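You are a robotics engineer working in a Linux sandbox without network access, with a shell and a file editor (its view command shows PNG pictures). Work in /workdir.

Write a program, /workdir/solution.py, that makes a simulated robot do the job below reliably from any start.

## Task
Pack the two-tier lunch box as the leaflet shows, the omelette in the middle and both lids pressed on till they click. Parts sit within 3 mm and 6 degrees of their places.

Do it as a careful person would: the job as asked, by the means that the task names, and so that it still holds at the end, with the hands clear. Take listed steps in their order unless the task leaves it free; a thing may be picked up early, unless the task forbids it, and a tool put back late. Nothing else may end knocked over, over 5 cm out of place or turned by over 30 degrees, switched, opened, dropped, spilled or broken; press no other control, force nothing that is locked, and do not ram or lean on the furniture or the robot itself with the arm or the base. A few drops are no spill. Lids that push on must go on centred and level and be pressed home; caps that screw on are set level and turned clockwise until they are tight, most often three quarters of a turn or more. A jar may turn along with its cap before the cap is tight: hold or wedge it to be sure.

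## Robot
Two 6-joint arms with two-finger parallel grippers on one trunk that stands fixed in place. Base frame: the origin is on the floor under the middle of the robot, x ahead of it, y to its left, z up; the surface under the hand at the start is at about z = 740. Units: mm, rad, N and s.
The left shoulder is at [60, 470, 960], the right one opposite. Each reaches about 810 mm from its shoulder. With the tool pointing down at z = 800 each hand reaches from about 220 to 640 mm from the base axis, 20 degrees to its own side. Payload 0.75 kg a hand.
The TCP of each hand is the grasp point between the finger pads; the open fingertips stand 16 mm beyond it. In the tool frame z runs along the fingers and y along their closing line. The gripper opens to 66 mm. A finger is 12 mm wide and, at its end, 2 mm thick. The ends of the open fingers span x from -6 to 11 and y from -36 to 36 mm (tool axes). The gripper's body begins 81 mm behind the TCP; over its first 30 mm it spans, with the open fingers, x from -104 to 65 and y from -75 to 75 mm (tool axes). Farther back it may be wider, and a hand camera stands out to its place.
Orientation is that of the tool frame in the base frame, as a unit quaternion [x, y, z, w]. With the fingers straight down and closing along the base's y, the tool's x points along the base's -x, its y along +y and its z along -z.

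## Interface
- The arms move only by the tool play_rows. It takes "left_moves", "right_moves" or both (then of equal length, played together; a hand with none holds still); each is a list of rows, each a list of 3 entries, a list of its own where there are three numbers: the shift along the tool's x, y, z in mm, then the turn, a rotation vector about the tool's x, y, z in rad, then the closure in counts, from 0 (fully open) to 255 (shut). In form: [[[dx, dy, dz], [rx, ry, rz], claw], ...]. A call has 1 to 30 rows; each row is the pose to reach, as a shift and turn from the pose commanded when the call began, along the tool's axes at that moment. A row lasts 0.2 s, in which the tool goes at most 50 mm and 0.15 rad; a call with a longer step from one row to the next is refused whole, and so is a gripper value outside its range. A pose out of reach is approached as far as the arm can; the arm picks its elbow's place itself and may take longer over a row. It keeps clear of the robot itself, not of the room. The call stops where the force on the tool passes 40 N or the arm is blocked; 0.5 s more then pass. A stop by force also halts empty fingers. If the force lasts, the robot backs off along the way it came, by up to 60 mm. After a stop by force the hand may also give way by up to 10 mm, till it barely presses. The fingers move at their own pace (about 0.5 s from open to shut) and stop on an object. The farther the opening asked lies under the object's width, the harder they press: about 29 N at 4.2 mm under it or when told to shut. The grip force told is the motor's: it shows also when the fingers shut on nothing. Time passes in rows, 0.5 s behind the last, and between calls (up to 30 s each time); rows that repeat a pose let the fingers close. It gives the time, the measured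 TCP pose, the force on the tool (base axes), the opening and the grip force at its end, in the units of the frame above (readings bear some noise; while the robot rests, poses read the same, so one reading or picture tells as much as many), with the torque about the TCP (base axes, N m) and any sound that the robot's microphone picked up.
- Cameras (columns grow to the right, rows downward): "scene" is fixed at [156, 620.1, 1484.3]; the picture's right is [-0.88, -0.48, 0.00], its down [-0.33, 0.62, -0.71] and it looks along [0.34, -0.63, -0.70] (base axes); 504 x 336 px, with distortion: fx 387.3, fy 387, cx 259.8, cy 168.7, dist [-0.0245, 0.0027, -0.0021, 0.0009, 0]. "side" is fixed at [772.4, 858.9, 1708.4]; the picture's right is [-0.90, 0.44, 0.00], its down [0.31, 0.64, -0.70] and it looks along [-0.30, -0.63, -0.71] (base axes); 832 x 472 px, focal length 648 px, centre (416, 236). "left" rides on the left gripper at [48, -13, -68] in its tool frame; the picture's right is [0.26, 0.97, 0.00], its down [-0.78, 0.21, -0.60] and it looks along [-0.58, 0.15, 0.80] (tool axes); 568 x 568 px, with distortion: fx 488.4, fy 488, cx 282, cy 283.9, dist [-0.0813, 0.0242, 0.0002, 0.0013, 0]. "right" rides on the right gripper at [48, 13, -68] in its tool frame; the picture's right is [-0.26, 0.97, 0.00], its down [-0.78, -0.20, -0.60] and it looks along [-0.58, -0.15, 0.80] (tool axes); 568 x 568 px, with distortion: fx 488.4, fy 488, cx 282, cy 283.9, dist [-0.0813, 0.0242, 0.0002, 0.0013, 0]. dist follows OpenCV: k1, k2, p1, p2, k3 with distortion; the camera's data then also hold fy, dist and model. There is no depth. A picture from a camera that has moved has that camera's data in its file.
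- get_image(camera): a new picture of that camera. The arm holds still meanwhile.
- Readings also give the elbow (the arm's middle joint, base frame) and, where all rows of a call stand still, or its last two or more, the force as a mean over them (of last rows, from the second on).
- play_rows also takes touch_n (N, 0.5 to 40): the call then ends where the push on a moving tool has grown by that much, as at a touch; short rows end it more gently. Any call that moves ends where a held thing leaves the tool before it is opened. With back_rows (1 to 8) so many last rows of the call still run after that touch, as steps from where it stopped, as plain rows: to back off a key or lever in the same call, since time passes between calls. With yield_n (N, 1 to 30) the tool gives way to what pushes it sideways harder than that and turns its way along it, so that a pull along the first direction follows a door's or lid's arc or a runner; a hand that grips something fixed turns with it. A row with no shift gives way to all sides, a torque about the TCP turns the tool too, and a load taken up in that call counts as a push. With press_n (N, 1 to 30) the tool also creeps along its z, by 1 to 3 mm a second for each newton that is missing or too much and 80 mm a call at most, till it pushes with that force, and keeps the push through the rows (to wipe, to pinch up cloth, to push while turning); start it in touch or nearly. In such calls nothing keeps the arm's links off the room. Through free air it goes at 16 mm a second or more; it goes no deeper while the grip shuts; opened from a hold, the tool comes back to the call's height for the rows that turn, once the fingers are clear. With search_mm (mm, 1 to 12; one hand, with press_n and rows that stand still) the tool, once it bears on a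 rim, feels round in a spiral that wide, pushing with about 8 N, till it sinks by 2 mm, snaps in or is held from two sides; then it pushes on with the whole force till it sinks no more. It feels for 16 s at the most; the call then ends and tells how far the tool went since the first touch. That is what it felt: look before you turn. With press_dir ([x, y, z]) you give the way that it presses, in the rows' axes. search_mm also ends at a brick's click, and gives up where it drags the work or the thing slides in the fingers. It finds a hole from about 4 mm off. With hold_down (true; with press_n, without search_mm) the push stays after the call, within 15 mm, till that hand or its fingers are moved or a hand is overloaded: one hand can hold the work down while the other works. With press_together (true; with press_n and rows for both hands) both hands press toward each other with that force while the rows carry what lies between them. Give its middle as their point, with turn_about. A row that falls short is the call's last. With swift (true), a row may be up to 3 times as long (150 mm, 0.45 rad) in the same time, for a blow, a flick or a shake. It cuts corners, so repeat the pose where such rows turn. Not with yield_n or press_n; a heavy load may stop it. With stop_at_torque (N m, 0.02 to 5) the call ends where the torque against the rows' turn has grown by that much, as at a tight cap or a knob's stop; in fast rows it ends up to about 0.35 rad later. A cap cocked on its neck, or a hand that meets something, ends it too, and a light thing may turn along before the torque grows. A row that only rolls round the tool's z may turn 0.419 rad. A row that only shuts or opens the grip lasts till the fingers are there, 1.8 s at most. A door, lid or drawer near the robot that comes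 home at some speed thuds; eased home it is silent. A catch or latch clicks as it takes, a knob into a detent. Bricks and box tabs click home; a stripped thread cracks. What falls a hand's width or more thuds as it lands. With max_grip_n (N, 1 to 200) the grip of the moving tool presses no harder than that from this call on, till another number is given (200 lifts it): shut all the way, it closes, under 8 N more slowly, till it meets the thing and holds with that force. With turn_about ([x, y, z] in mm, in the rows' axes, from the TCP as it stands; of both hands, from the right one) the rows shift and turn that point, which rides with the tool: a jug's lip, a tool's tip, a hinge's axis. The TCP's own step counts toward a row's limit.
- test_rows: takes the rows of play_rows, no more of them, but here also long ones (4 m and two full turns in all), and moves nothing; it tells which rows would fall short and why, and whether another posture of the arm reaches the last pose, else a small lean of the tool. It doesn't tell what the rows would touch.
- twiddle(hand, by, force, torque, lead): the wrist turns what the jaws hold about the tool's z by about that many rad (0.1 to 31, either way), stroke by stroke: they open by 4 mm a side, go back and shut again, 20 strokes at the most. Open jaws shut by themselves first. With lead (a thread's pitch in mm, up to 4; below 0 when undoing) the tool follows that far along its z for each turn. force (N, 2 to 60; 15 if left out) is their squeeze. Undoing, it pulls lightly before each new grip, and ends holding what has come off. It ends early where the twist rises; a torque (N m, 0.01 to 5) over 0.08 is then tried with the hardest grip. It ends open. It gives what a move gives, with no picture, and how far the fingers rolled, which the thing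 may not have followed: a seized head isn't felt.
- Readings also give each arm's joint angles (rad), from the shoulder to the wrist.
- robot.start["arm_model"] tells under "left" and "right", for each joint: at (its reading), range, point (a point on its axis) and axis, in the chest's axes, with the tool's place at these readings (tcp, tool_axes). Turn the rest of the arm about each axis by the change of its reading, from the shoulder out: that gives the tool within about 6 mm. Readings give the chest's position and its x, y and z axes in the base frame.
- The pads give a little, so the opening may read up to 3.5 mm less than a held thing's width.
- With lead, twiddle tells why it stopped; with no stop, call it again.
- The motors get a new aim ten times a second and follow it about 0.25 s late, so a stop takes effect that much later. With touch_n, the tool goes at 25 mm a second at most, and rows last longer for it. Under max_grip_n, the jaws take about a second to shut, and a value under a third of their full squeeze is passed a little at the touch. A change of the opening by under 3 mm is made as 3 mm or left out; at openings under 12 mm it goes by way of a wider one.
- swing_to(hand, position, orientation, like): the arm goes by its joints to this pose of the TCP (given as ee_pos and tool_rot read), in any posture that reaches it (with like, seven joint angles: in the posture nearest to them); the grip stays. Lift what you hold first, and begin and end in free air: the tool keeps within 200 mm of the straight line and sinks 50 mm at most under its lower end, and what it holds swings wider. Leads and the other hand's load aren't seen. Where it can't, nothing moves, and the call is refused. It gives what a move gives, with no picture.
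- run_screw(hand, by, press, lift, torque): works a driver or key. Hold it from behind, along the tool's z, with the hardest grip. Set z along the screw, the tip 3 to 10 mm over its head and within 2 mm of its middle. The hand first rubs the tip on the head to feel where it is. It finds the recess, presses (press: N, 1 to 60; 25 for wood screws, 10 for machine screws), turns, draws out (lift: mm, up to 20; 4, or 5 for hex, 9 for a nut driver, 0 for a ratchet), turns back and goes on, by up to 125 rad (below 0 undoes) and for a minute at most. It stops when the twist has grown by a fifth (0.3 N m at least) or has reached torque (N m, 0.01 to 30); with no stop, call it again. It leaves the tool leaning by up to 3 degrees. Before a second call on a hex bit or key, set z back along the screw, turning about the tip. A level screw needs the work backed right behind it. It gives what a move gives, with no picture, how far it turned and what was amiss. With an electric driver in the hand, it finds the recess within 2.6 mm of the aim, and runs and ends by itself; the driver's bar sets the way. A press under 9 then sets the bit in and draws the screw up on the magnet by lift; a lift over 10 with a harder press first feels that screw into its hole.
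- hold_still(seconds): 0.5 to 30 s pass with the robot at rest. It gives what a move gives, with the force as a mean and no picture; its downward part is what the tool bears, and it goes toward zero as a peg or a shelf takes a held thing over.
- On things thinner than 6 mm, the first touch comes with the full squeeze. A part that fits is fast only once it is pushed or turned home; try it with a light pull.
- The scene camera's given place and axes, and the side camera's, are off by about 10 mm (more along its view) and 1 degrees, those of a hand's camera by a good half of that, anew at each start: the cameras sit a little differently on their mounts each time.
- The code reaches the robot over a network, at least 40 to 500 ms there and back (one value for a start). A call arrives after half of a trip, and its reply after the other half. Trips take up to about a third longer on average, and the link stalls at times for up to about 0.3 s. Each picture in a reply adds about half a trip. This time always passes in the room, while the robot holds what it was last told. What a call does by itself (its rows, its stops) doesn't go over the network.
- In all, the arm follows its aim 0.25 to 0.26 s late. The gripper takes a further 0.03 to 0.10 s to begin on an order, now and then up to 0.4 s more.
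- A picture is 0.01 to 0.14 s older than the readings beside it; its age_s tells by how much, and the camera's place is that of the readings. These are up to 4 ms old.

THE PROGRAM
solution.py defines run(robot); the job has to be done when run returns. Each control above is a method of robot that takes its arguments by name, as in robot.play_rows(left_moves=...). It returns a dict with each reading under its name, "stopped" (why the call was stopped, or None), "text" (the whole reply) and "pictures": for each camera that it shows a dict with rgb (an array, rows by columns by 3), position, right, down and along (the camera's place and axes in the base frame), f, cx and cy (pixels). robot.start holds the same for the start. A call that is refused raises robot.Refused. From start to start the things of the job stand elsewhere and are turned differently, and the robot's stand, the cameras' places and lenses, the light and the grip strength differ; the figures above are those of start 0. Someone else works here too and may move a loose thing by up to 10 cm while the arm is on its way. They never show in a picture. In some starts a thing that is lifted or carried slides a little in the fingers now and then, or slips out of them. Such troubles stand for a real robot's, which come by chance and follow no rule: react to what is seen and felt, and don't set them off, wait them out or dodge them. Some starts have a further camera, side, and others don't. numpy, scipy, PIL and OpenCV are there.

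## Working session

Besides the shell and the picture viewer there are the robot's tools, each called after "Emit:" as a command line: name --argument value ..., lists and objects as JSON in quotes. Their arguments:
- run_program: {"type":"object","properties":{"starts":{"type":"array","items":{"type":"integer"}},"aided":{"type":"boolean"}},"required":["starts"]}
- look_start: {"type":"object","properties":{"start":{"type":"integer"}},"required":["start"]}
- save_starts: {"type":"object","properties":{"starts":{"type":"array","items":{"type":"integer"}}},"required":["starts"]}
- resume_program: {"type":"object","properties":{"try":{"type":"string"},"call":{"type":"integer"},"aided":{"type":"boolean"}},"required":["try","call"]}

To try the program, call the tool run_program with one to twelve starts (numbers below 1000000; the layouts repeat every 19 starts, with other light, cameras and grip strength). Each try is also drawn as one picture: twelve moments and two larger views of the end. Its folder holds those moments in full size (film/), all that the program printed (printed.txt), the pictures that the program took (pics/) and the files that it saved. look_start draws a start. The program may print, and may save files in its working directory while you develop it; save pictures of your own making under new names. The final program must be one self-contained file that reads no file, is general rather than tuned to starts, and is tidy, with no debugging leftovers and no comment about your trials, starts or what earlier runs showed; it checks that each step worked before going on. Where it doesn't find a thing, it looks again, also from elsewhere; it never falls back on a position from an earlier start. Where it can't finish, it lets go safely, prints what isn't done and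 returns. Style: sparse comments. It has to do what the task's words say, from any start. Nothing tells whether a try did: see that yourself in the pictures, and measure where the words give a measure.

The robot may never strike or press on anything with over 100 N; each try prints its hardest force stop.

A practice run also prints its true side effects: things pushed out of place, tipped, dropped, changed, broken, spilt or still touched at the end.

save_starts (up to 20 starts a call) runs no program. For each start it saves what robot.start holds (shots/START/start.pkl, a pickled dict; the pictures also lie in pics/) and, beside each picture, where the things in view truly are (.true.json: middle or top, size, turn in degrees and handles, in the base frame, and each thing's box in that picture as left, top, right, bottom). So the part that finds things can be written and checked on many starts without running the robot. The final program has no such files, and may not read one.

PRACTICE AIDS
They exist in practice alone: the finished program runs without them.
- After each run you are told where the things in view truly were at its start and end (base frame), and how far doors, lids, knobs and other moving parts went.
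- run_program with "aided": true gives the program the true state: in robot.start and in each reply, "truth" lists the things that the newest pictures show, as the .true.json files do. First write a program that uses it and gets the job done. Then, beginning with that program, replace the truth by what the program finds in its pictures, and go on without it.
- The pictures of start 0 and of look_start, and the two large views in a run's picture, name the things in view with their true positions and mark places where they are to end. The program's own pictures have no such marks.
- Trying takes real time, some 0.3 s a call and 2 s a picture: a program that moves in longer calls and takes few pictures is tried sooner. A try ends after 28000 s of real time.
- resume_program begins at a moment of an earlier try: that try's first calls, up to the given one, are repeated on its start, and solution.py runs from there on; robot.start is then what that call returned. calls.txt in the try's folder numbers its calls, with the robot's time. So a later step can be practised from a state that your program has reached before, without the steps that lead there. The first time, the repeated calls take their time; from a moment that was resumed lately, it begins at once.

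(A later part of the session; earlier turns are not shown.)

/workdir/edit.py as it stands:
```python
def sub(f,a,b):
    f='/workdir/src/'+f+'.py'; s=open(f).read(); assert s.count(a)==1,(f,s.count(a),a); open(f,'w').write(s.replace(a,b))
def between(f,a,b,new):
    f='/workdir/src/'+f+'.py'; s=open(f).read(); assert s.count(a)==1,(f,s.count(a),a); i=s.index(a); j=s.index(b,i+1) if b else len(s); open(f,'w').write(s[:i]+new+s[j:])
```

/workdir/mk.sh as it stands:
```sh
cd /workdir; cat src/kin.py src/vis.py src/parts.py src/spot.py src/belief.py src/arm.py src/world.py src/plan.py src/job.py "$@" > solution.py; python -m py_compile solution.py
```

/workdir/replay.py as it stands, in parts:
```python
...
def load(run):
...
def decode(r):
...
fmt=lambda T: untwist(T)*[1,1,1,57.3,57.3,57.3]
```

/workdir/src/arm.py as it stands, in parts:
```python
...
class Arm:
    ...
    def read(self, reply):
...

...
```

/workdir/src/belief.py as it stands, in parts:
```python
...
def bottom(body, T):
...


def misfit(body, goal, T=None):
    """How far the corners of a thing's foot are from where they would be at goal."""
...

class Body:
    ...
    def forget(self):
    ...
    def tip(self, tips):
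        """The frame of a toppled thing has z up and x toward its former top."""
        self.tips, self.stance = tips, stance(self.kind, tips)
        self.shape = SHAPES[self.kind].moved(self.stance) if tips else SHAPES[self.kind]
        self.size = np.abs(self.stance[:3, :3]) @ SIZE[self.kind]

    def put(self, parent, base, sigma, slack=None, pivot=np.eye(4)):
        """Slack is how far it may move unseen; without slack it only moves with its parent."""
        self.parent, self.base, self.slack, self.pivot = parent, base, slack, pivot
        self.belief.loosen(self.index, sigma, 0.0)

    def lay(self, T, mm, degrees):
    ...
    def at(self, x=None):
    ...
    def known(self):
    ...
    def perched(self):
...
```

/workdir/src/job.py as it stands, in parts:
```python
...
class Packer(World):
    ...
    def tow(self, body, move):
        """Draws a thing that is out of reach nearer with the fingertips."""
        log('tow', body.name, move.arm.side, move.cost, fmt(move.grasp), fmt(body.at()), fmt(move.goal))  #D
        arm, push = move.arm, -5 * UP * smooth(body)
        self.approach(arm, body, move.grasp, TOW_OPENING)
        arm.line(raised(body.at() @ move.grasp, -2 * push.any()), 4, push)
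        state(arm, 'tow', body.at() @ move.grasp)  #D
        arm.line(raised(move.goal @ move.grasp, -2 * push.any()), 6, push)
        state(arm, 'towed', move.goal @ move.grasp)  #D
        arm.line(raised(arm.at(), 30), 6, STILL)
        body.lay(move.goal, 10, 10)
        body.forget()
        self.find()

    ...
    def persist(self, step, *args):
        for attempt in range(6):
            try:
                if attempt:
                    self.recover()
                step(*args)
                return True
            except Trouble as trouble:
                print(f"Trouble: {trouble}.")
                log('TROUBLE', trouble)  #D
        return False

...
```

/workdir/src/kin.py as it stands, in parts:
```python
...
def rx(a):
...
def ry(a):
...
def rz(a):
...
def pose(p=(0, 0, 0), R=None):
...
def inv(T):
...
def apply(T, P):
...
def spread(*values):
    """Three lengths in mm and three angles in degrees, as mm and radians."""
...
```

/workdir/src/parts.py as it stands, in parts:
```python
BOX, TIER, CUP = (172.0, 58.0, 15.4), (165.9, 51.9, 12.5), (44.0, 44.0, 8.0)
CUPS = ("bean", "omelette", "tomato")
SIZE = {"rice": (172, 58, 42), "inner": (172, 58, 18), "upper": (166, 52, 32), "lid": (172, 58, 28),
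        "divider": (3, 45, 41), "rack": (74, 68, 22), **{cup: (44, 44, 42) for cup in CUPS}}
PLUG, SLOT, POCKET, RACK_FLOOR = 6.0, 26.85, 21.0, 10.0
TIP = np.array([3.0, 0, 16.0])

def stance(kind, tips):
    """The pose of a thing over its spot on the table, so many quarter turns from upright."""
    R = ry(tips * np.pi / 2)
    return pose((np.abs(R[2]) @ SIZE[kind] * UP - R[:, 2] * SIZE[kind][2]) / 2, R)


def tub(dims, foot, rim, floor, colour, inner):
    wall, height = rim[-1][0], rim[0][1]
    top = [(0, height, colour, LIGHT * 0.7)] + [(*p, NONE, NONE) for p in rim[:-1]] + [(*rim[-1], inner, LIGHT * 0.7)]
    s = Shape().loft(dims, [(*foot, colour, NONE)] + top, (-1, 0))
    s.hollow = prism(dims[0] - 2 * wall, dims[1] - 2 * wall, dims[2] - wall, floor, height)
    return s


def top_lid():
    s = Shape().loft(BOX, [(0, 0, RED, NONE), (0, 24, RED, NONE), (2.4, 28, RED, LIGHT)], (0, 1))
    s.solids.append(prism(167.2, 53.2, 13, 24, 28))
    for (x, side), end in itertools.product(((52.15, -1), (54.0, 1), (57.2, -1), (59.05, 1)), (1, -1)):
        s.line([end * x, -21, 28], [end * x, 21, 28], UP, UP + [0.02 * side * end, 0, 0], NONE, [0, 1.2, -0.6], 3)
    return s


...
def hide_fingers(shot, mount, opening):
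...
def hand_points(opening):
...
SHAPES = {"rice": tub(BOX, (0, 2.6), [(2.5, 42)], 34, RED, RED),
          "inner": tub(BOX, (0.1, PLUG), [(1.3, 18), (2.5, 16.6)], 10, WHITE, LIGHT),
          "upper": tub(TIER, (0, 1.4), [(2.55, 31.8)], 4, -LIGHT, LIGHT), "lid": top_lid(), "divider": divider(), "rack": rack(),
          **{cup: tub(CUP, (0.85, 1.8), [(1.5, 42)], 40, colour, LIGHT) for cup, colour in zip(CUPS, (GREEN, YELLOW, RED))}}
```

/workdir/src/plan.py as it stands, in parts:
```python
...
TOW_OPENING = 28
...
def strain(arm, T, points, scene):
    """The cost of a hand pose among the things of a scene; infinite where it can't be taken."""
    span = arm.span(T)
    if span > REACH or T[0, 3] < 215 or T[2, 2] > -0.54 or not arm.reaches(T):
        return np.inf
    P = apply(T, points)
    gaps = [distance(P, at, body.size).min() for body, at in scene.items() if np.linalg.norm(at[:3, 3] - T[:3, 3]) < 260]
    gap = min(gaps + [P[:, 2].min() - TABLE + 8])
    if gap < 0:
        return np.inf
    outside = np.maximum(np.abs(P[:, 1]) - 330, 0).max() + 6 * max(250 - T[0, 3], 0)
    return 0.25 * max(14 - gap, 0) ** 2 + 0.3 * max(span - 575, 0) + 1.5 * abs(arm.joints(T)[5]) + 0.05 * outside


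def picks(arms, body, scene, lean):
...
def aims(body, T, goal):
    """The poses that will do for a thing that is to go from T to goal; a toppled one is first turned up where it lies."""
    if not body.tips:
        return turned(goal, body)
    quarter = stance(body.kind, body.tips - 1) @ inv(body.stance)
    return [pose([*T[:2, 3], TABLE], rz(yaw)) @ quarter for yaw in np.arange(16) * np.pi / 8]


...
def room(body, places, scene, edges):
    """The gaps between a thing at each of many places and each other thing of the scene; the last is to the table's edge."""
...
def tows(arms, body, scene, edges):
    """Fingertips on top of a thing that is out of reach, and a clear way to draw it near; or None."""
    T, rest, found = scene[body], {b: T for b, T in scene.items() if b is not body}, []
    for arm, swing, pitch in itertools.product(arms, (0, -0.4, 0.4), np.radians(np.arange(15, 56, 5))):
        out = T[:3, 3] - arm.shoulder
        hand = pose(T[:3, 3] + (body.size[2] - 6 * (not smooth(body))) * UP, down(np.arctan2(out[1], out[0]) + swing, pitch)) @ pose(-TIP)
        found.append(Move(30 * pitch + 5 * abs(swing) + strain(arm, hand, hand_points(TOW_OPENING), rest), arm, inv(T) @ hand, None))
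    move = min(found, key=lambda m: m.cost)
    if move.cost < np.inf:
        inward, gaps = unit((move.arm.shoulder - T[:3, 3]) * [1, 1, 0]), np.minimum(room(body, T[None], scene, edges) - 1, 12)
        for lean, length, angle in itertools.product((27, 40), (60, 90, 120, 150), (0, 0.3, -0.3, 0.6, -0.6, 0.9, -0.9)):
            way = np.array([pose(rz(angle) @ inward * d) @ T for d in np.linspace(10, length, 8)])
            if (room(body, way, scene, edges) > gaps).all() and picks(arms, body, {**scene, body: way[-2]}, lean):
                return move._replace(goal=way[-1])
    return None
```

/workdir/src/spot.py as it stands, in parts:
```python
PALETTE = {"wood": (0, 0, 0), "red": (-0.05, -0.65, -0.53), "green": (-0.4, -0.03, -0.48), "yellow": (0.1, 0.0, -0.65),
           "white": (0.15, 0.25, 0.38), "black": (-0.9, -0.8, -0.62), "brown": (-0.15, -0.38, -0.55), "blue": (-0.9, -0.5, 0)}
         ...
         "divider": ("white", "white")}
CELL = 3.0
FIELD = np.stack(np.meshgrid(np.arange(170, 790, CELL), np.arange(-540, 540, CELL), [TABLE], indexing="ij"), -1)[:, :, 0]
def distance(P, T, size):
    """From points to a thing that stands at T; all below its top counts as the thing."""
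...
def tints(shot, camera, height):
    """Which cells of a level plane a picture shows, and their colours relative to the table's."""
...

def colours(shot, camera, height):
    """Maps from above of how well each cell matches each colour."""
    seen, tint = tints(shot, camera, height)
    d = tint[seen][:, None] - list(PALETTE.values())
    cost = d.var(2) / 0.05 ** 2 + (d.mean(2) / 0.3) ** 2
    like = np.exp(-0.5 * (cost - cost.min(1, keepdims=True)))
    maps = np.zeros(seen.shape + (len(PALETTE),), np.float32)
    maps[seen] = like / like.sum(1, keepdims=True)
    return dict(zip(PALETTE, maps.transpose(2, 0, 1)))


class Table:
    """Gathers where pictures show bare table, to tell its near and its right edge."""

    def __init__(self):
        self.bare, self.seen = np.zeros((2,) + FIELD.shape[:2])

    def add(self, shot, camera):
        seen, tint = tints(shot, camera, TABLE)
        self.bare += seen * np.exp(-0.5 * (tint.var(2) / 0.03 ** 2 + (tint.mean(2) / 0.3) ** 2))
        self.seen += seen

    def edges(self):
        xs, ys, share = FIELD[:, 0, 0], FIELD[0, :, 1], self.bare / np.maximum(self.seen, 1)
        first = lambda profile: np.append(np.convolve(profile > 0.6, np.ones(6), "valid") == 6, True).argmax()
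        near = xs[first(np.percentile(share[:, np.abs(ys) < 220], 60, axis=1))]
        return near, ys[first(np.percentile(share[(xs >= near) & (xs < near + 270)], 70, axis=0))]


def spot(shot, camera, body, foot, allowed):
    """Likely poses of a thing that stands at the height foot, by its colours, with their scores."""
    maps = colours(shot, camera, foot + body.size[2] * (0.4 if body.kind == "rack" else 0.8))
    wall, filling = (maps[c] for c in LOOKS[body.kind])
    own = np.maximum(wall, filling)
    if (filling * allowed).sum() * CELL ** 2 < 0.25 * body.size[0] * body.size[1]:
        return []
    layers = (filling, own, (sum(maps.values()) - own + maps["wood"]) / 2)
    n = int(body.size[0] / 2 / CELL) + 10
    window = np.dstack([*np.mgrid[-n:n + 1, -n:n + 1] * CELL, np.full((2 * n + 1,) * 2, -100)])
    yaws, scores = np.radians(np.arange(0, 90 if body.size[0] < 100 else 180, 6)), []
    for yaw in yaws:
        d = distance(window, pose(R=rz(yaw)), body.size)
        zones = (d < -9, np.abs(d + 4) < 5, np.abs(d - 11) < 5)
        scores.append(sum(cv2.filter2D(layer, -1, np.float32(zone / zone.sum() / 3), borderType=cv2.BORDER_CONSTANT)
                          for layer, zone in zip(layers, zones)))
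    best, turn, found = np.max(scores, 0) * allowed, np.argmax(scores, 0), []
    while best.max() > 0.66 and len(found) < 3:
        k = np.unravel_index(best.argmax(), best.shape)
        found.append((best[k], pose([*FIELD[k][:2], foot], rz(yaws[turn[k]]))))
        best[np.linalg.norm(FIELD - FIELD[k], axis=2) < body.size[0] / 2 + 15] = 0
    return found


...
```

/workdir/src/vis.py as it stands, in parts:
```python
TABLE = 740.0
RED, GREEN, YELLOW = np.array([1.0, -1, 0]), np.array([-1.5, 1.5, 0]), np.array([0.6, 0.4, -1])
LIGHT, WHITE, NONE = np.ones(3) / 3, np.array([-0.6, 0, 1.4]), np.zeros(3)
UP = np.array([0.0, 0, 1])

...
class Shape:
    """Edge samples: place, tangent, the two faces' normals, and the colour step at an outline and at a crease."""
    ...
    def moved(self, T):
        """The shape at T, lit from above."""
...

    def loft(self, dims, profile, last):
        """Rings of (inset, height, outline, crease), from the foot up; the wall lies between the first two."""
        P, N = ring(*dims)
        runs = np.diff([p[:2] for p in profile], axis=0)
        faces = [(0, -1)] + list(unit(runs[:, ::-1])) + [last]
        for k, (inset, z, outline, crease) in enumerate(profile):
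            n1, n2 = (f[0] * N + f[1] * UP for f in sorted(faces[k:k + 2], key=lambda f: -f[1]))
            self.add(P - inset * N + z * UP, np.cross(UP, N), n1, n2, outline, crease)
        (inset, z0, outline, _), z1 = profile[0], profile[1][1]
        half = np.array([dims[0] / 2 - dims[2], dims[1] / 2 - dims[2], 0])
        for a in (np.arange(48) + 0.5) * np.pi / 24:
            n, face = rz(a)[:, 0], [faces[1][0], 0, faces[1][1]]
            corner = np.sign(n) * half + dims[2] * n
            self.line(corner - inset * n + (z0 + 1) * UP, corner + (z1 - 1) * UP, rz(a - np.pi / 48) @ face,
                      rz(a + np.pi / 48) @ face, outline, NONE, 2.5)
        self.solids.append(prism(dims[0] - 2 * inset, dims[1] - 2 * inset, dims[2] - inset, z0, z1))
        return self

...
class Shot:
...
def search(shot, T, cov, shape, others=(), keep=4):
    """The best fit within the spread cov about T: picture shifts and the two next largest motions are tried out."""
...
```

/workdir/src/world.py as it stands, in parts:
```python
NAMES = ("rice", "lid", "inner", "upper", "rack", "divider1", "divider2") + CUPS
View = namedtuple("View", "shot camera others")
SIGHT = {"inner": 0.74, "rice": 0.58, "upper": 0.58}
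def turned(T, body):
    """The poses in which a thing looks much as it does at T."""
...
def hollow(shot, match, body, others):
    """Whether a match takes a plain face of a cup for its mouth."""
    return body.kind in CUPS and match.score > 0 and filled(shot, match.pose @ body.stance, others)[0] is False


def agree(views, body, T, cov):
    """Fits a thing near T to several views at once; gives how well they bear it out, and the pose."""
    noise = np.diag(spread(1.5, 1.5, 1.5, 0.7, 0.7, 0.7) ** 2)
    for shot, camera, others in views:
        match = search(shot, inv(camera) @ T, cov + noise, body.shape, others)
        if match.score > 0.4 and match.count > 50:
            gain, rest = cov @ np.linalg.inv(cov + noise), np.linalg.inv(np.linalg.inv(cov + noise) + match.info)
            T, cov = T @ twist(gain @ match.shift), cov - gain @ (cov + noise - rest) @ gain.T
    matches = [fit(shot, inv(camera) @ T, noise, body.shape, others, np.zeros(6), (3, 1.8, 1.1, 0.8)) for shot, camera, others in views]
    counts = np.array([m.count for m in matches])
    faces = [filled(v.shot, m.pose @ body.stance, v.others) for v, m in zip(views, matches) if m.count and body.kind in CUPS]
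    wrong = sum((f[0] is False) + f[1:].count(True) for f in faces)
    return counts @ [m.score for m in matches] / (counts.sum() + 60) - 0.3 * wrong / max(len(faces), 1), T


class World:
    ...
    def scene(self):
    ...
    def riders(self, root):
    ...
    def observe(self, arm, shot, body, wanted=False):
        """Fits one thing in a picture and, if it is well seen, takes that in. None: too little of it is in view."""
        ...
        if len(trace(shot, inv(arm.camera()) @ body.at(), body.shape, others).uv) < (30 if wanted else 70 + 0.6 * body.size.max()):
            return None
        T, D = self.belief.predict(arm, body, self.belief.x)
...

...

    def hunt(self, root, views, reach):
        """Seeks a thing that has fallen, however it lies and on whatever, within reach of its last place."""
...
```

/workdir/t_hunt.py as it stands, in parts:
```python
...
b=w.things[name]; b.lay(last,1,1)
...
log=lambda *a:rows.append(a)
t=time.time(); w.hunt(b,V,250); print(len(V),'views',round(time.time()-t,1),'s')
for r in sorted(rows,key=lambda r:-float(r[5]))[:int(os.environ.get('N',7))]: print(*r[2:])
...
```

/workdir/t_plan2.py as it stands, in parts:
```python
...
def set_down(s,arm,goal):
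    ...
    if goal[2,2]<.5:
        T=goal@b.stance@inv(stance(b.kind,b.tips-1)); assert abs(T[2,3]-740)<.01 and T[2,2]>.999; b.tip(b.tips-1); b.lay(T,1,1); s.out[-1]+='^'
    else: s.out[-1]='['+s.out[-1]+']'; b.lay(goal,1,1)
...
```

View /workdir/v/a.png

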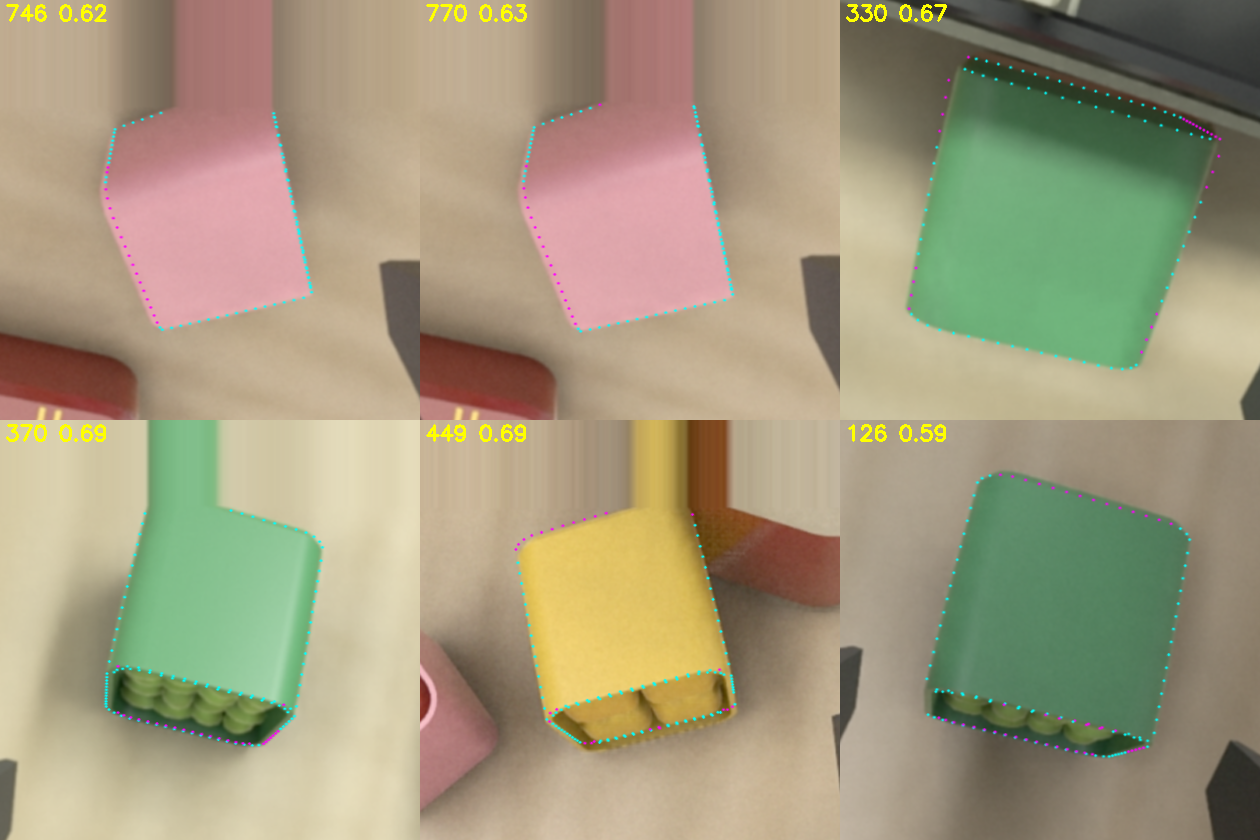

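```bash
cd /workdir && export OMP_NUM_THREADS=1 OPENBLAS_NUM_THREADS=1 && python - <<'E'
from edit import *
sub('vis','''    def loft(self, dims, profile, last):
        """Rings of (inset, height, outline, crease), from the foot up; the wall lies between the first two."""''','''    def loft(self, dims, profile, last, wall=0):
        """Rings of (inset, height, outline, crease), from the foot up; the wall rises from the ring with that number."""''')
sub('vis','''profile[0], profile[1][1]''','''profile[wall], profile[wall + 1][1]''')
sub('vis','''[faces[1][0], 0, faces[1][1]]''','''[faces[wall + 1][0], 0, faces[wall + 1][1]]''')
E
cat > t_lie2.py <<'E'
exec(open('replay.py').read())
CASES=[('015_start4','tomato',[746,770]),('015_start0','bean',[328,330,338,370,372,381]),('015_start1','omelette',[449,451]),('015_start2','omelette',[214,216,254,256]),('015_start5','bean',[55,57,84,124,126]),('015_start5','omelette',[267,269,307]),('012_start50','omelette',[])]
D=[]
for run,name,ns in CASES:
    start,calls,views=load(run)
    for n,side,cam,mount,op,P,mate,mop in views:
        if n in ns:
            shot=Shot(decode(calls[n-1][2])['pictures'][side]); hide_fingers(shot,mount,op)
            D.append((name,shot,inv(cam)@P[name],[(inv(T2)@cam,SHAPES[k2.rstrip('12')]) for k2,T2 in P.items() if k2!=name]))
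COL=dict(zip(CUPS,(GREEN,YELLOW,RED)))
for i0,i1,z1,tilt in [(2.4,.85,1.8,0),(2.4,.85,1.8,.021),(1.8,.85,1.8,.021),(3,.85,1.8,.021),(2,.85,1.2,.021),(2.4,.7,1.5,.021),(2.4,1,1.5,.021)]:
    sc=[]
    for name,shot,T,others in D:
        c=COL[name]; R=ry(np.pi/2-tilt); K=pose((22-20*tilt)*UP-R[:,2]*21,R)
        s=Shape().loft(CUP,[(i0,0,c,NONE),(i1,z1,c,NONE),(0,42,c,NONE)],(0,1),1).moved(K)
        sc.append(search(shot,T,np.diag(spread(2,2,.5,.3,.3,2)**2),s,others).score)
    print(i0,i1,z1,tilt,np.mean(sc).round(3),np.array(sc))
E
python t_lie2.py
```

```text
2.4 0.85 1.8 0 0.748 [0.62 0.63 0.54 0.51 0.69 0.74 0.74 0.86 0.75 0.68 0.88 0.72 0.84 0.71 0.87 0.8  0.93 0.77 0.72 0.78 0.85 0.82]
2.4 0.85 1.8 0.021 0.816 [0.65 0.67 0.6  0.6  0.72 0.82 0.84 0.9  0.83 0.79 0.88 0.82 0.87 0.85 0.95 0.91 0.93 0.89 0.81 0.87 0.88 0.87]
1.8 0.85 1.8 0.021 0.781 [0.63 0.64 0.61 0.57 0.66 0.79 0.78 0.77 0.79 0.69 0.86 0.76 0.87 0.85 0.94 0.89 0.92 0.87 0.79 0.85 0.86 0.82]
3 0.85 1.8 0.021 0.818 [0.66 0.66 0.64 0.6  0.76 0.81 0.81 0.9  0.84 0.81 0.88 0.85 0.87 0.85 0.94 0.9  0.94 0.87 0.78 0.87 0.88 0.87]
2 0.85 1.2 0.021 0.791 [0.64 0.65 0.61 0.58 0.71 0.81 0.8  0.79 0.79 0.73 0.87 0.78 0.85 0.84 0.95 0.89 0.93 0.88 0.79 0.85 0.83 0.84]
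2.4 0.7 1.5 0.021 0.816 [0.66 0.67 0.61 0.6  0.78 0.83 0.83 0.86 0.84 0.8  0.89 0.84 0.85 0.84 0.94 0.91 0.94 0.87 0.78 0.87 0.86 0.87]
2.4 1 1.5 0.021 0.798 [0.64 0.65 0.59 0.58 0.71 0.81 0.81 0.83 0.82 0.76 0.86 0.8  0.86 0.84 0.95 0.89 0.92 0.89 0.8  0.86 0.86 0.85]
```

```bash
cd /workdir && export OMP_NUM_THREADS=1 OPENBLAS_NUM_THREADS=1 && grep -E "^\[(13[5-9]|1[4-7][0-9])\]" runs/015_start2/log.txt | grep -v "spot\|settle" | cut -c1-190; tail -12 runs/015_start5/log.txt | cut -c1-220; python - <<'E'
import pickle,numpy as np
start,calls,views=pickle.load(open('runs/015_start2/calls.pkl','rb'))
print([t for n,kw,r in calls[-60:] for t in r.get('truth') or [] if 'inner' in t['name']][-1])
start,calls,views=pickle.load(open('runs/015_start5/calls.pkl','rb'))
for n,kw,r in calls[303:309]: print(n,r.get('left_joint angles'),r.get('left_ee_pos'),[l for l in r['text'].split('\n') if 'reach' in l])
E
python zoom.py 015_start2 inner 1 200 139 141 143 179 2>&1 | tail -1
```

```text
[135] CHAOS inner [416.1   2.8 849.1   1.2   2.3 -76. ]
[135] TROUBLE dropped on purpose
[140] look left  
[142] look left  
[145] look left  
[148] look right  
[150]    new inner [439.7  19.1 -88.2] 1.1254858721961933
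[150] look right  
[150] site (np.float64(338.0), np.float64(-336.0)) [390. -10. 740.   0.   0.  90.] ['inner']
[150] site (np.float64(338.0), np.float64(-336.0)) [370.   0. 740.   0.   0.  90.] []
[150] fetch rice left 50.98659587685325 [ -3.    1.1  36.  176.   -0.   -0. ]
[153] look left rice*:0.83 tomato:0.76 lid:0.85  | rice true [379.0, -7.0, 761.0] 90.0 tilt 0 d [ 1.3 -2.6  0. ]
[155] look left rice*:0.74 tomato:0.71  | rice true [379.0, -7.0, 761.0] 90.0 tilt 0 d [ 1.4 -2.5  0. ]
[158]    down z 757.9 err [-0.8  1.7 -2.1  0.3  0.2  0.4] F [-2.6  2.7  1.3] open 66.0
[161]    gripped z 759.2 err [-1.1  2.3 -0.8  0.2  0.3  0.1] F [ 2.6 -5.5 -0.2] open 58.2
[163] look left rice*:0.60  | rice true [377.0, -4.0, 777.0] 90.0 tilt 1 d [ 0.2 -2.1 -0.5]
[163]    in hand [   1.5   -1.3   35.3 -176.8   -0.2   -0.3] [ 1.4 -0.2 19.3]
[167] look left rice*:0.61  | rice true [369.0, 4.0, 784.0] 90.0 tilt 1 d [ 1.2 -2.5  0.6]
[167]    in hand [   1.7   -1.5   35.2 -176.5   -0.2   -0.3] [ 1.2 -0.3 19.3]
[170]    down [[-1.2, 0.7, 0.3], [-1.2, 0.7, 0.4], [-1.2, 0.5, -0.7], [-1.2, 0.5, -0.6]]
[175] look left rice*:0.82 tomato:0.73 lid:0.83  | rice true [369.0, 1.0, 761.0] 90.0 tilt 0 d [ 1.3 -2.4  0. ]
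[175] aside omelette right 45.808933442462 [  -0.    -6.2   48.8 -108.5  108.5   32.2] [ 530. -160.  740.   -0.   -0.  -90.]
[178] look right omelette*:0.97 upper:0.79  | omelette true [526.0, 19.0, 761.0] -8.0 tilt 0 d [ 0.8 -1.7 -0. ]
[302]    hunt omelette 5 1 2 0.64 [351.8 119.8 740.8   2.9  -0.9 179.9]
[302]    hunt omelette 5 1 3 0.37 [350.8 121.6 741.5   0.1   5.2 -89.4]
[302]    hunt omelette 5 2 0 0.46 [353.  120.3 739.1   1.3   2.3   0.5]
[302]    hunt omelette 6 0 0 -0.11 [302.  119.4 743.1   0.3   8.8   0.3]
[302]    hunt omelette 6 1 0 -0.04 [301.4 119.8 742.3   0.1  12.   -0.7]
[302]    hunt omelette 6 1 1 -0.10 [300.6 118.9 744.2   3.8   3.1  89.6]
[302]    hunt omelette 6 1 2 -0.12 [303.2 119.5 742.4  15.3  -1.1 178.7]
[302]    hunt omelette 6 1 3 -0.16 [301.  120.3 744.2  -2.9   2.8 -89.7]
[302]    hunt omelette 6 2 0 -0.06 [308.3 118.9 741.5   0.5   4.9   0.8]
[302] fetch omelette left 72.14933331562196 [  12.6    0.    33.2   -0.  -140.    -0. ]
[307] look left omelette*:0.61  | omelette true [354.0, 123.0, 762.0] 0.0 tilt 88 d [-1.5 -3.5  0. ]
[308] TROUBLE the left arm: a pose is out of reach
{'name': 'inner lid', 'centre': [439.0, 20.0, 751.0], 'size': [172.0, 58.0, 18.0], 'yaw': 91.0, 'tilt': 1, 'foot_top_z': [740.0, 762.0]}
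play_rows [1.292, 0.3, 0.0, 2.063, -0.929, 0.866, -1.07] [282.3, 136.3, 858.9] []
play_rows [1.316, 0.319, 0.0, 2.063, -0.963, 0.853, -1.105] [276.6, 128.2, 854.0] []
play_rows [1.314, 0.33, 0.0, 2.066, -0.972, 0.845, -1.089] [276.7, 129.1, 849.2] []
get_image None None []
play_rows [1.255, 0.403, 0.0, 2.053, -1.045, 0.78, -1.045] [299.0, 129.4, 825.7] ["left hand out of reach, approached as far as the arm can: row 4 (row 4: the arm would meet the robot's body; short by 5.0 mm and 0.0 rad)"]
play_rows [1.253, 0.335, 0.0, 2.039, -0.972, 0.819, -1.143] [298.8, 128.3, 852.9] []
StopIteration
```

```bash
cd /workdir && export OMP_NUM_THREADS=1 OPENBLAS_NUM_THREADS=1 && python - <<'E'
from edit import *
between('parts','''    R = ry(tips * np.pi / 2)''','''def tub(''','''    R = ry((0, np.pi / 2 - TAPER, np.pi)[tips])
    return pose((21.6 if tips == 1 else 21) * UP - 21 * R[:, 2], R)


''')
sub('parts','''def stance(kind, tips):
    """The pose of a thing over its spot''','''def stance(tips):
    """The pose of a cup over its spot''')
sub('parts','''PLUG, SLOT, POCKET, RACK_FLOOR = 6.0, 26.85, 21.0, 10.0''','''PLUG, SLOT, POCKET, RACK_FLOOR, TAPER = 6.0, 26.85, 21.0, 10.0, 0.021''')
sub('parts','''def top_lid():''','''def toppled_cup(colour, tips):
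    rings = [(inset, z, colour, NONE) for inset, z in ((2.7, 0), (0.8, 1.7), (0, 42))]
    return Shape().loft(CUP, rings, (0, 1), 1).moved(stance(tips))


def top_lid():''')
open('src/parts.py','a').write('''TOPPLED = {(cup, tips): toppled_cup(colour, tips) for cup, colour in zip(CUPS, (MINT, YELLOW, PINK)) for tips in (1, 2)}
''')
sub('vis','''UP = np.array''','''MINT, PINK = np.array([-1.5, 1.1, 0.4]), np.array([0.9, -1.6, 0.7])
UP = np.array''')
between('belief','''        self.tips, self.stance''','''    def put(''','''        self.tips, self.shape = tips, TOPPLED[self.kind, tips] if tips else SHAPES[self.kind]
        self.size = np.roll(SIZE[self.kind], tips % 2).astype(float)

''')
sub('plan','''stance(body.kind, body.tips - 1) @ inv(body.stance)''','''stance(body.tips - 1) @ inv(stance(body.tips))''')
s=open('src/world.py').read().replace('body.stance','stance(body.tips)'); open('src/world.py','w').write(s)
sub('spot','''CELL = 3.0''','''WALLS = {"bean": {"green": (-0.81, -0.24, -0.45)}, "omelette": {}, "tomato": {"red": (0.1, -0.18, 0.08)}}
CELL = 3.0''')
between('spot','''def colours(''','''class Table''','''def colours(shot, camera, height, palette):
    """Maps from above of how well each cell matches each colour."""
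    seen, tint = tints(shot, camera, height)
    d = tint[seen][:, None] - list(palette.values())
    cost = d.var(2) / 0.05 ** 2 + (d.mean(2) / 0.3) ** 2
    like = np.exp(-0.5 * (cost - cost.min(1, keepdims=True)))
    maps = np.zeros(seen.shape + (len(palette),), np.float32)
    maps[seen] = like / like.sum(1, keepdims=True)
    return dict(zip(palette, maps.transpose(2, 0, 1)))


''')
sub('spot','''    maps = colours(shot, camera, foot + body.size[2] * (0.4 if body.kind == "rack" else 0.8))''','''    palette = {**PALETTE, **WALLS[body.kind]} if body.tips else PALETTE
    maps = colours(shot, camera, foot + body.size[2] * (0.4 if body.kind == "rack" else 0.8), palette)''')
between('world','''    def hunt(''',None,'''    def guesses(self, root, view, allowed):
        """Poses in which a fallen thing may lie, by one view, with their merits."""
        shot, camera, others = view
        middle, nod = pose(root.size[2] / 2 * UP), 0.45 if root.kind in CUPS else 0.25
        leans = [middle @ pose(R=rx(a) @ ry(b)) @ inv(middle) for a in (0, 0.45, -0.45) for b in (0, nod, -nod)]
        for foot in TABLE + np.arange(0, 80, 25):
            for _, T in spot(shot, camera, root, foot, allowed):
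                propped = any(distance(T[:3, 3] - 15 * UP, P, b.size) < root.size[0] / 2 for b, P in self.scene().items())
                for lean in leans if propped else leans[:int(foot == TABLE)]:
                    match = search(shot, inv(camera) @ T @ lean, vague(root), root.shape, others, keep=2)
                    if match.score > 0.3 and self.possible(root, camera @ match.pose):
                        yield match.score * match.count / (match.count + 40), camera @ match.pose

    def possible(self, root, T):
        sunk = any(distance(apply(T, root.size[2] / 2 * UP), P, b.size) < -11 for b, P in self.scene().items())
        return T[2, 2] > 0.7 and bottom(root, T) > TABLE - 12 and not sunk

    def hunt(self, root, views, reach):
        """Seeks a thing that has fallen, however it lies and on whatever, within reach of its last place."""
        if root.known() or self.riders(root) or root.kind == "rack":
            return
        allowed = (np.linalg.norm(FIELD - root.at()[:3, 3], axis=2) < reach) & (FIELD[..., 0] < 730)
        stances = STANCES if root.kind in CUPS else STANCES[:1]
        guesses, tried, found = [], [], []
        for (tips, _), (k, view) in itertools.product(stances[:2], enumerate(views)):
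            root.tip(tips)
            guesses += [(merit, k, T) for merit, T in self.guesses(root, view, allowed)]
        for _, k, T in sorted(guesses, key=lambda guess: -guess[0]):
            if len(tried) < 8 and all(np.abs(misfit(root, P, T)).max() > 8 for P in sum(tried, [])):
                tried.append(turned(T, root))
                for tips, turn in stances:
                    root.tip(tips)
                    score, P = agree(views[k:] + views[:k], root, T @ pose(R=rz(turn * np.pi / 2)))
                    log('   hunt', root.name, len(tried), tips, turn, '%.2f' % score, fmt(P))  #D
                    found.append((score * self.possible(root, P), tips, P))
        score, tips, T = max(found, key=lambda f: f[0], default=(0, 0, None))
        root.forget()
        if score > 0.48:
            root.tip(tips)
            root.put(None, T, spread(1.5, 1.5, 1.5, 2, 2, 2), spread(2, 2, 2, 2, 2, 2))
            if not root.perched():
                root.lay(T, 2, 2)
            root.merit = 1.0
''')
sub('world','''def agree(views, body, T, cov):''','''def vague(body):
    return np.diag((spread(6, 6, 10, 8, 8, 10) if body.kind in CUPS else spread(6, 6, 10, 8, 5, 5)) ** 2)


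def agree(views, body, T):''')
sub('world','''    noise = np.diag(spread(1.5, 1.5, 1.5, 0.7, 0.7, 0.7) ** 2)
''','''    cov, noise = vague(body) / 2, np.diag(spread(1.5, 1.5, 1.5, 0.7, 0.7, 0.7) ** 2)
''')
sub('world','''View = namedtuple''','''STANCES = ((0, 0), (1, 0), (1, 1), (1, 2), (1, 3), (2, 0))
View = namedtuple''')
sub('plan','''or T[0, 3] < 215 or''','''or min(T[0, 3], T[0, 3] - 260 * T[0, 2]) < 215 or''')
between('plan','''        for lean, length, angle in''','''    return None''','''        angles = sorted(np.arange(-10, 11) * 0.3, key=abs)
        for angles, lean, length in itertools.product((angles[:7], angles[7:]), (27, 40), (60, 90, 120, 150)):
            for angle in angles:
                way = np.array([pose(rz(angle) @ inward * d) @ T for d in np.linspace(10, length, 8)])
                clear = all(strain(move.arm, P @ move.grasp, hand_points(TOW_OPENING), rest) < np.inf for P in way[1::2])
                if clear and (room(body, way, scene, edges) > gaps).all() and picks(arms, body, {**scene, body: way[-2]}, lean):
                    return move._replace(goal=way[-1])
''')
sub('plan','''"""Fingertips on top of a thing that is out of reach, and a clear way to draw it near; or None."""''','''"""Fingertips on top of a thing that can't be grasped, and a clear way to draw it to where it can; or None."""''')
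sub('plan','''np.arange(15, 56, 5)''','''np.arange(0, 56, 5)''')
sub('job','''"""Draws a thing that is out of reach nearer with the fingertips."""''','''"""Draws a thing over the table with the fingertips."""''')
sub('job','''for attempt in range(6):''','''for attempt in range(9):''')
E
sed -i 's/goal@b.stance@inv(stance(b.kind,b.tips-1))/goal@stance(b.tips)@inv(stance(b.tips-1))/' t_plan2.py
python t_lie.py; export N=3; python t_hunt.py 015_start3 bean 324 338; python t_hunt.py 015_start4 tomato 550 565
```

```text
[0.84 0.83 0.64 0.61 0.77 0.82 0.83 0.9  0.84 0.83 0.9  0.87 0.89 0.86 0.94 0.91 0.94 0.89 0.81 0.89 0.89 0.9 ] 0.8454802231450841
6 views 25.9 s
1 1 0 0.72 [388.86 -42.44 739.35  -0.31  -0.55  67.31]
1 1 1 0.59 [387.49 -44.12 745.29  -7.63   1.58 155.49]
1 1 3 0.59 [383.6  -41.25 745.78   0.83   1.74 -23.2 ]
found True 1 False [388.86 -42.44 762.  ] tilt 0.0 [{'name': 'bean cup', 'centre': [384.0, -39.0, 762.0], 'size': [44.0, 44.0, 42.0], 'yaw': -112.0, 'tilt': 88, 'foot_top_z': [739.0, 785.0]}]
6 views 5.4 s
found False 0 False [ 341.53 -281.91  761.  ] tilt 0.0 [{'name': 'tomato cup', 'centre': [532.0, -24.0, 762.0], 'size': [44.0, 44.0, 42.0], 'yaw': -141.0, 'tilt': 88, 'foot_top_z': [739.0, 785.0]}]
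```

```bash
cd /workdir && export OMP_NUM_THREADS=1 OPENBLAS_NUM_THREADS=1; (timeout 570 python t_plan.py 0 1 2 > v/p1.txt 2>&1 &  timeout 570 python t_plan2.py 3 4 5 6 > v/p2.txt 2>&1; wait); wc -l v/p1.txt v/p2.txt; grep -E "FAIL|TOW|Error" v/p1.txt v/p2.txt | cut -c1-200
```

```text
   57 v/p1.txt
   76 v/p2.txt
  133 total
v/p1.txt:0 4 [360.   0.] 90 [bea:r14/0] [ric:r14/0] inn:l14/0 upp:l7/0 div:l0/0 div:l0/0 bea:r0/0 ome:r0/0 tom:r7/0 TOW lid lid:r14/20 5s
v/p1.txt:0 5 [400.   0.] 45 [bea:r7/0] [tom:l0/0] [ric:l14/0] inn:l14/20 upp:l0/0 div:l7/0 div:l0/0 bea:r0/0 ome:l0/0 tom:l0/0 TOW lid [lid:r16/0] lid:r0/0 6s
v/p1.txt:0 15 [350.  30.] -90 [ric:l0/0] TOW inn [inn:l14/55] inn:l0/0 upp:l0/0 div:l0/0 div:l0/0 bea:r14/0 ome:r0/0 tom:r0/0 [lid:r21/40] lid:r0/0 6s
v/p1.txt:1 2 [380. -10.] -90 [ric:r7/0] [ome:l27/0] [upp:l20/40] FAIL the inner can't be reached[689.  46.] 3s
v/p1.txt:1 4 [360.   0.] 90 [bea:r14/0] [ric:r14/0] inn:l20/20 upp:l14/0 div:l0/0 div:l0/0 bea:r0/0 ome:r0/0 tom:r7/0 TOW lid lid:r14/20 4s
v/p1.txt:1 15 [390.  10.] 0 [ric:l0/0] TOW inn [inn:l15/20] inn:l0/0 upp:l0/0 div:l0/0 div:l0/0 bea:r0/0 ome:r0/0 tom:r14/0 TOW lid [lid:r4/0] lid:r0/0 5s
v/p1.txt:2 4 [360.   0.] 90 [bea:r14/0] [ric:r20/0] TOW inn [inn:l8/0] inn:l0/0 upp:l7/0 div:l0/0 div:l0/0 bea:r0/0 ome:r0/0 tom:r7/0 TOW lid lid:r7/20 6s
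v/p1.txt:2 5 [360.   0.] 90 [bea:l7/0] [ome:r14/0] [tom:r0/0] [ric:l20/0] [inn:l15/20] inn:l0/0 upp:l0/0 div:l0/0 div:l0/0 bea:l7/0 ome:r0/0 tom:r7/0 TOW lid [lid:r10/20] lid:r0/0 6s
v/p1.txt:2 15 [350.   0.] -90 [ric:l0/0] TOW inn [inn:l14/55] inn:l0/0 upp:l0/0 div:l0/0 div:l0/0 bea:r7/0 ome:r14/0 tom:r0/0 [lid:r21/40] lid:r0/0 6s
```

```bash
cd /workdir && export OMP_NUM_THREADS=1 OPENBLAS_NUM_THREADS=1; sed -i 's/w.hunt(b,V,250)/w.hunt(b,V,450)/' t_hunt.py; N=3 python t_hunt.py 015_start4 tomato 550 565; cat > evc.sh <<'E'
for r in "$@"; do echo "== $r"; grep -E "CHAOS|TROUBLE|aside|tow |hunt|Error" runs/$r/log.txt | awk -F'[][]' '$2>22' | python -c "
import sys,re
best=None; out=[]
for l in sys.stdin:
    l=re.sub(r' +',' ',l.strip().replace('[ ','['))
    if ' hunt ' in l:
        sc=float(l.split()[6])
        if best is None or sc>best[0]: best=(sc,l)
        continue
    if best: out.append(re.sub(r'(\d{2,})\.\d*',r'\1',best[1])); best=None
    if 'on purpose' in l: continue
    if 'CHAOS' in l or 'aside' in l or 'tow' in l: l=' '.join(l.split()[:3])
    out.append(l.replace('the commanded pose is now the measured one','')[:90])
print('; '.join(out))
"; done
E
sh mk.sh src/dbg.py src/chaos.py
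```

```text
6 views 42.2 s
1 1 1 0.70 [529.62 -31.04 739.69  -0.89   0.31 127.96]
4 1 1 0.62 [523.57 -31.91 743.88   2.18   7.36 124.68]
1 1 3 0.42 [529.97 -28.2  736.62   1.28   7.04 -52.23]
found True 1 False [529.62 -31.04 762.  ] tilt 0.0 [{'name': 'tomato cup', 'centre': [532.0, -24.0, 762.0], 'size': [44.0, 44.0, 42.0], 'yaw': -141.0, 'tilt': 88, 'foot_top_z': [739.0, 785.0]}]
```

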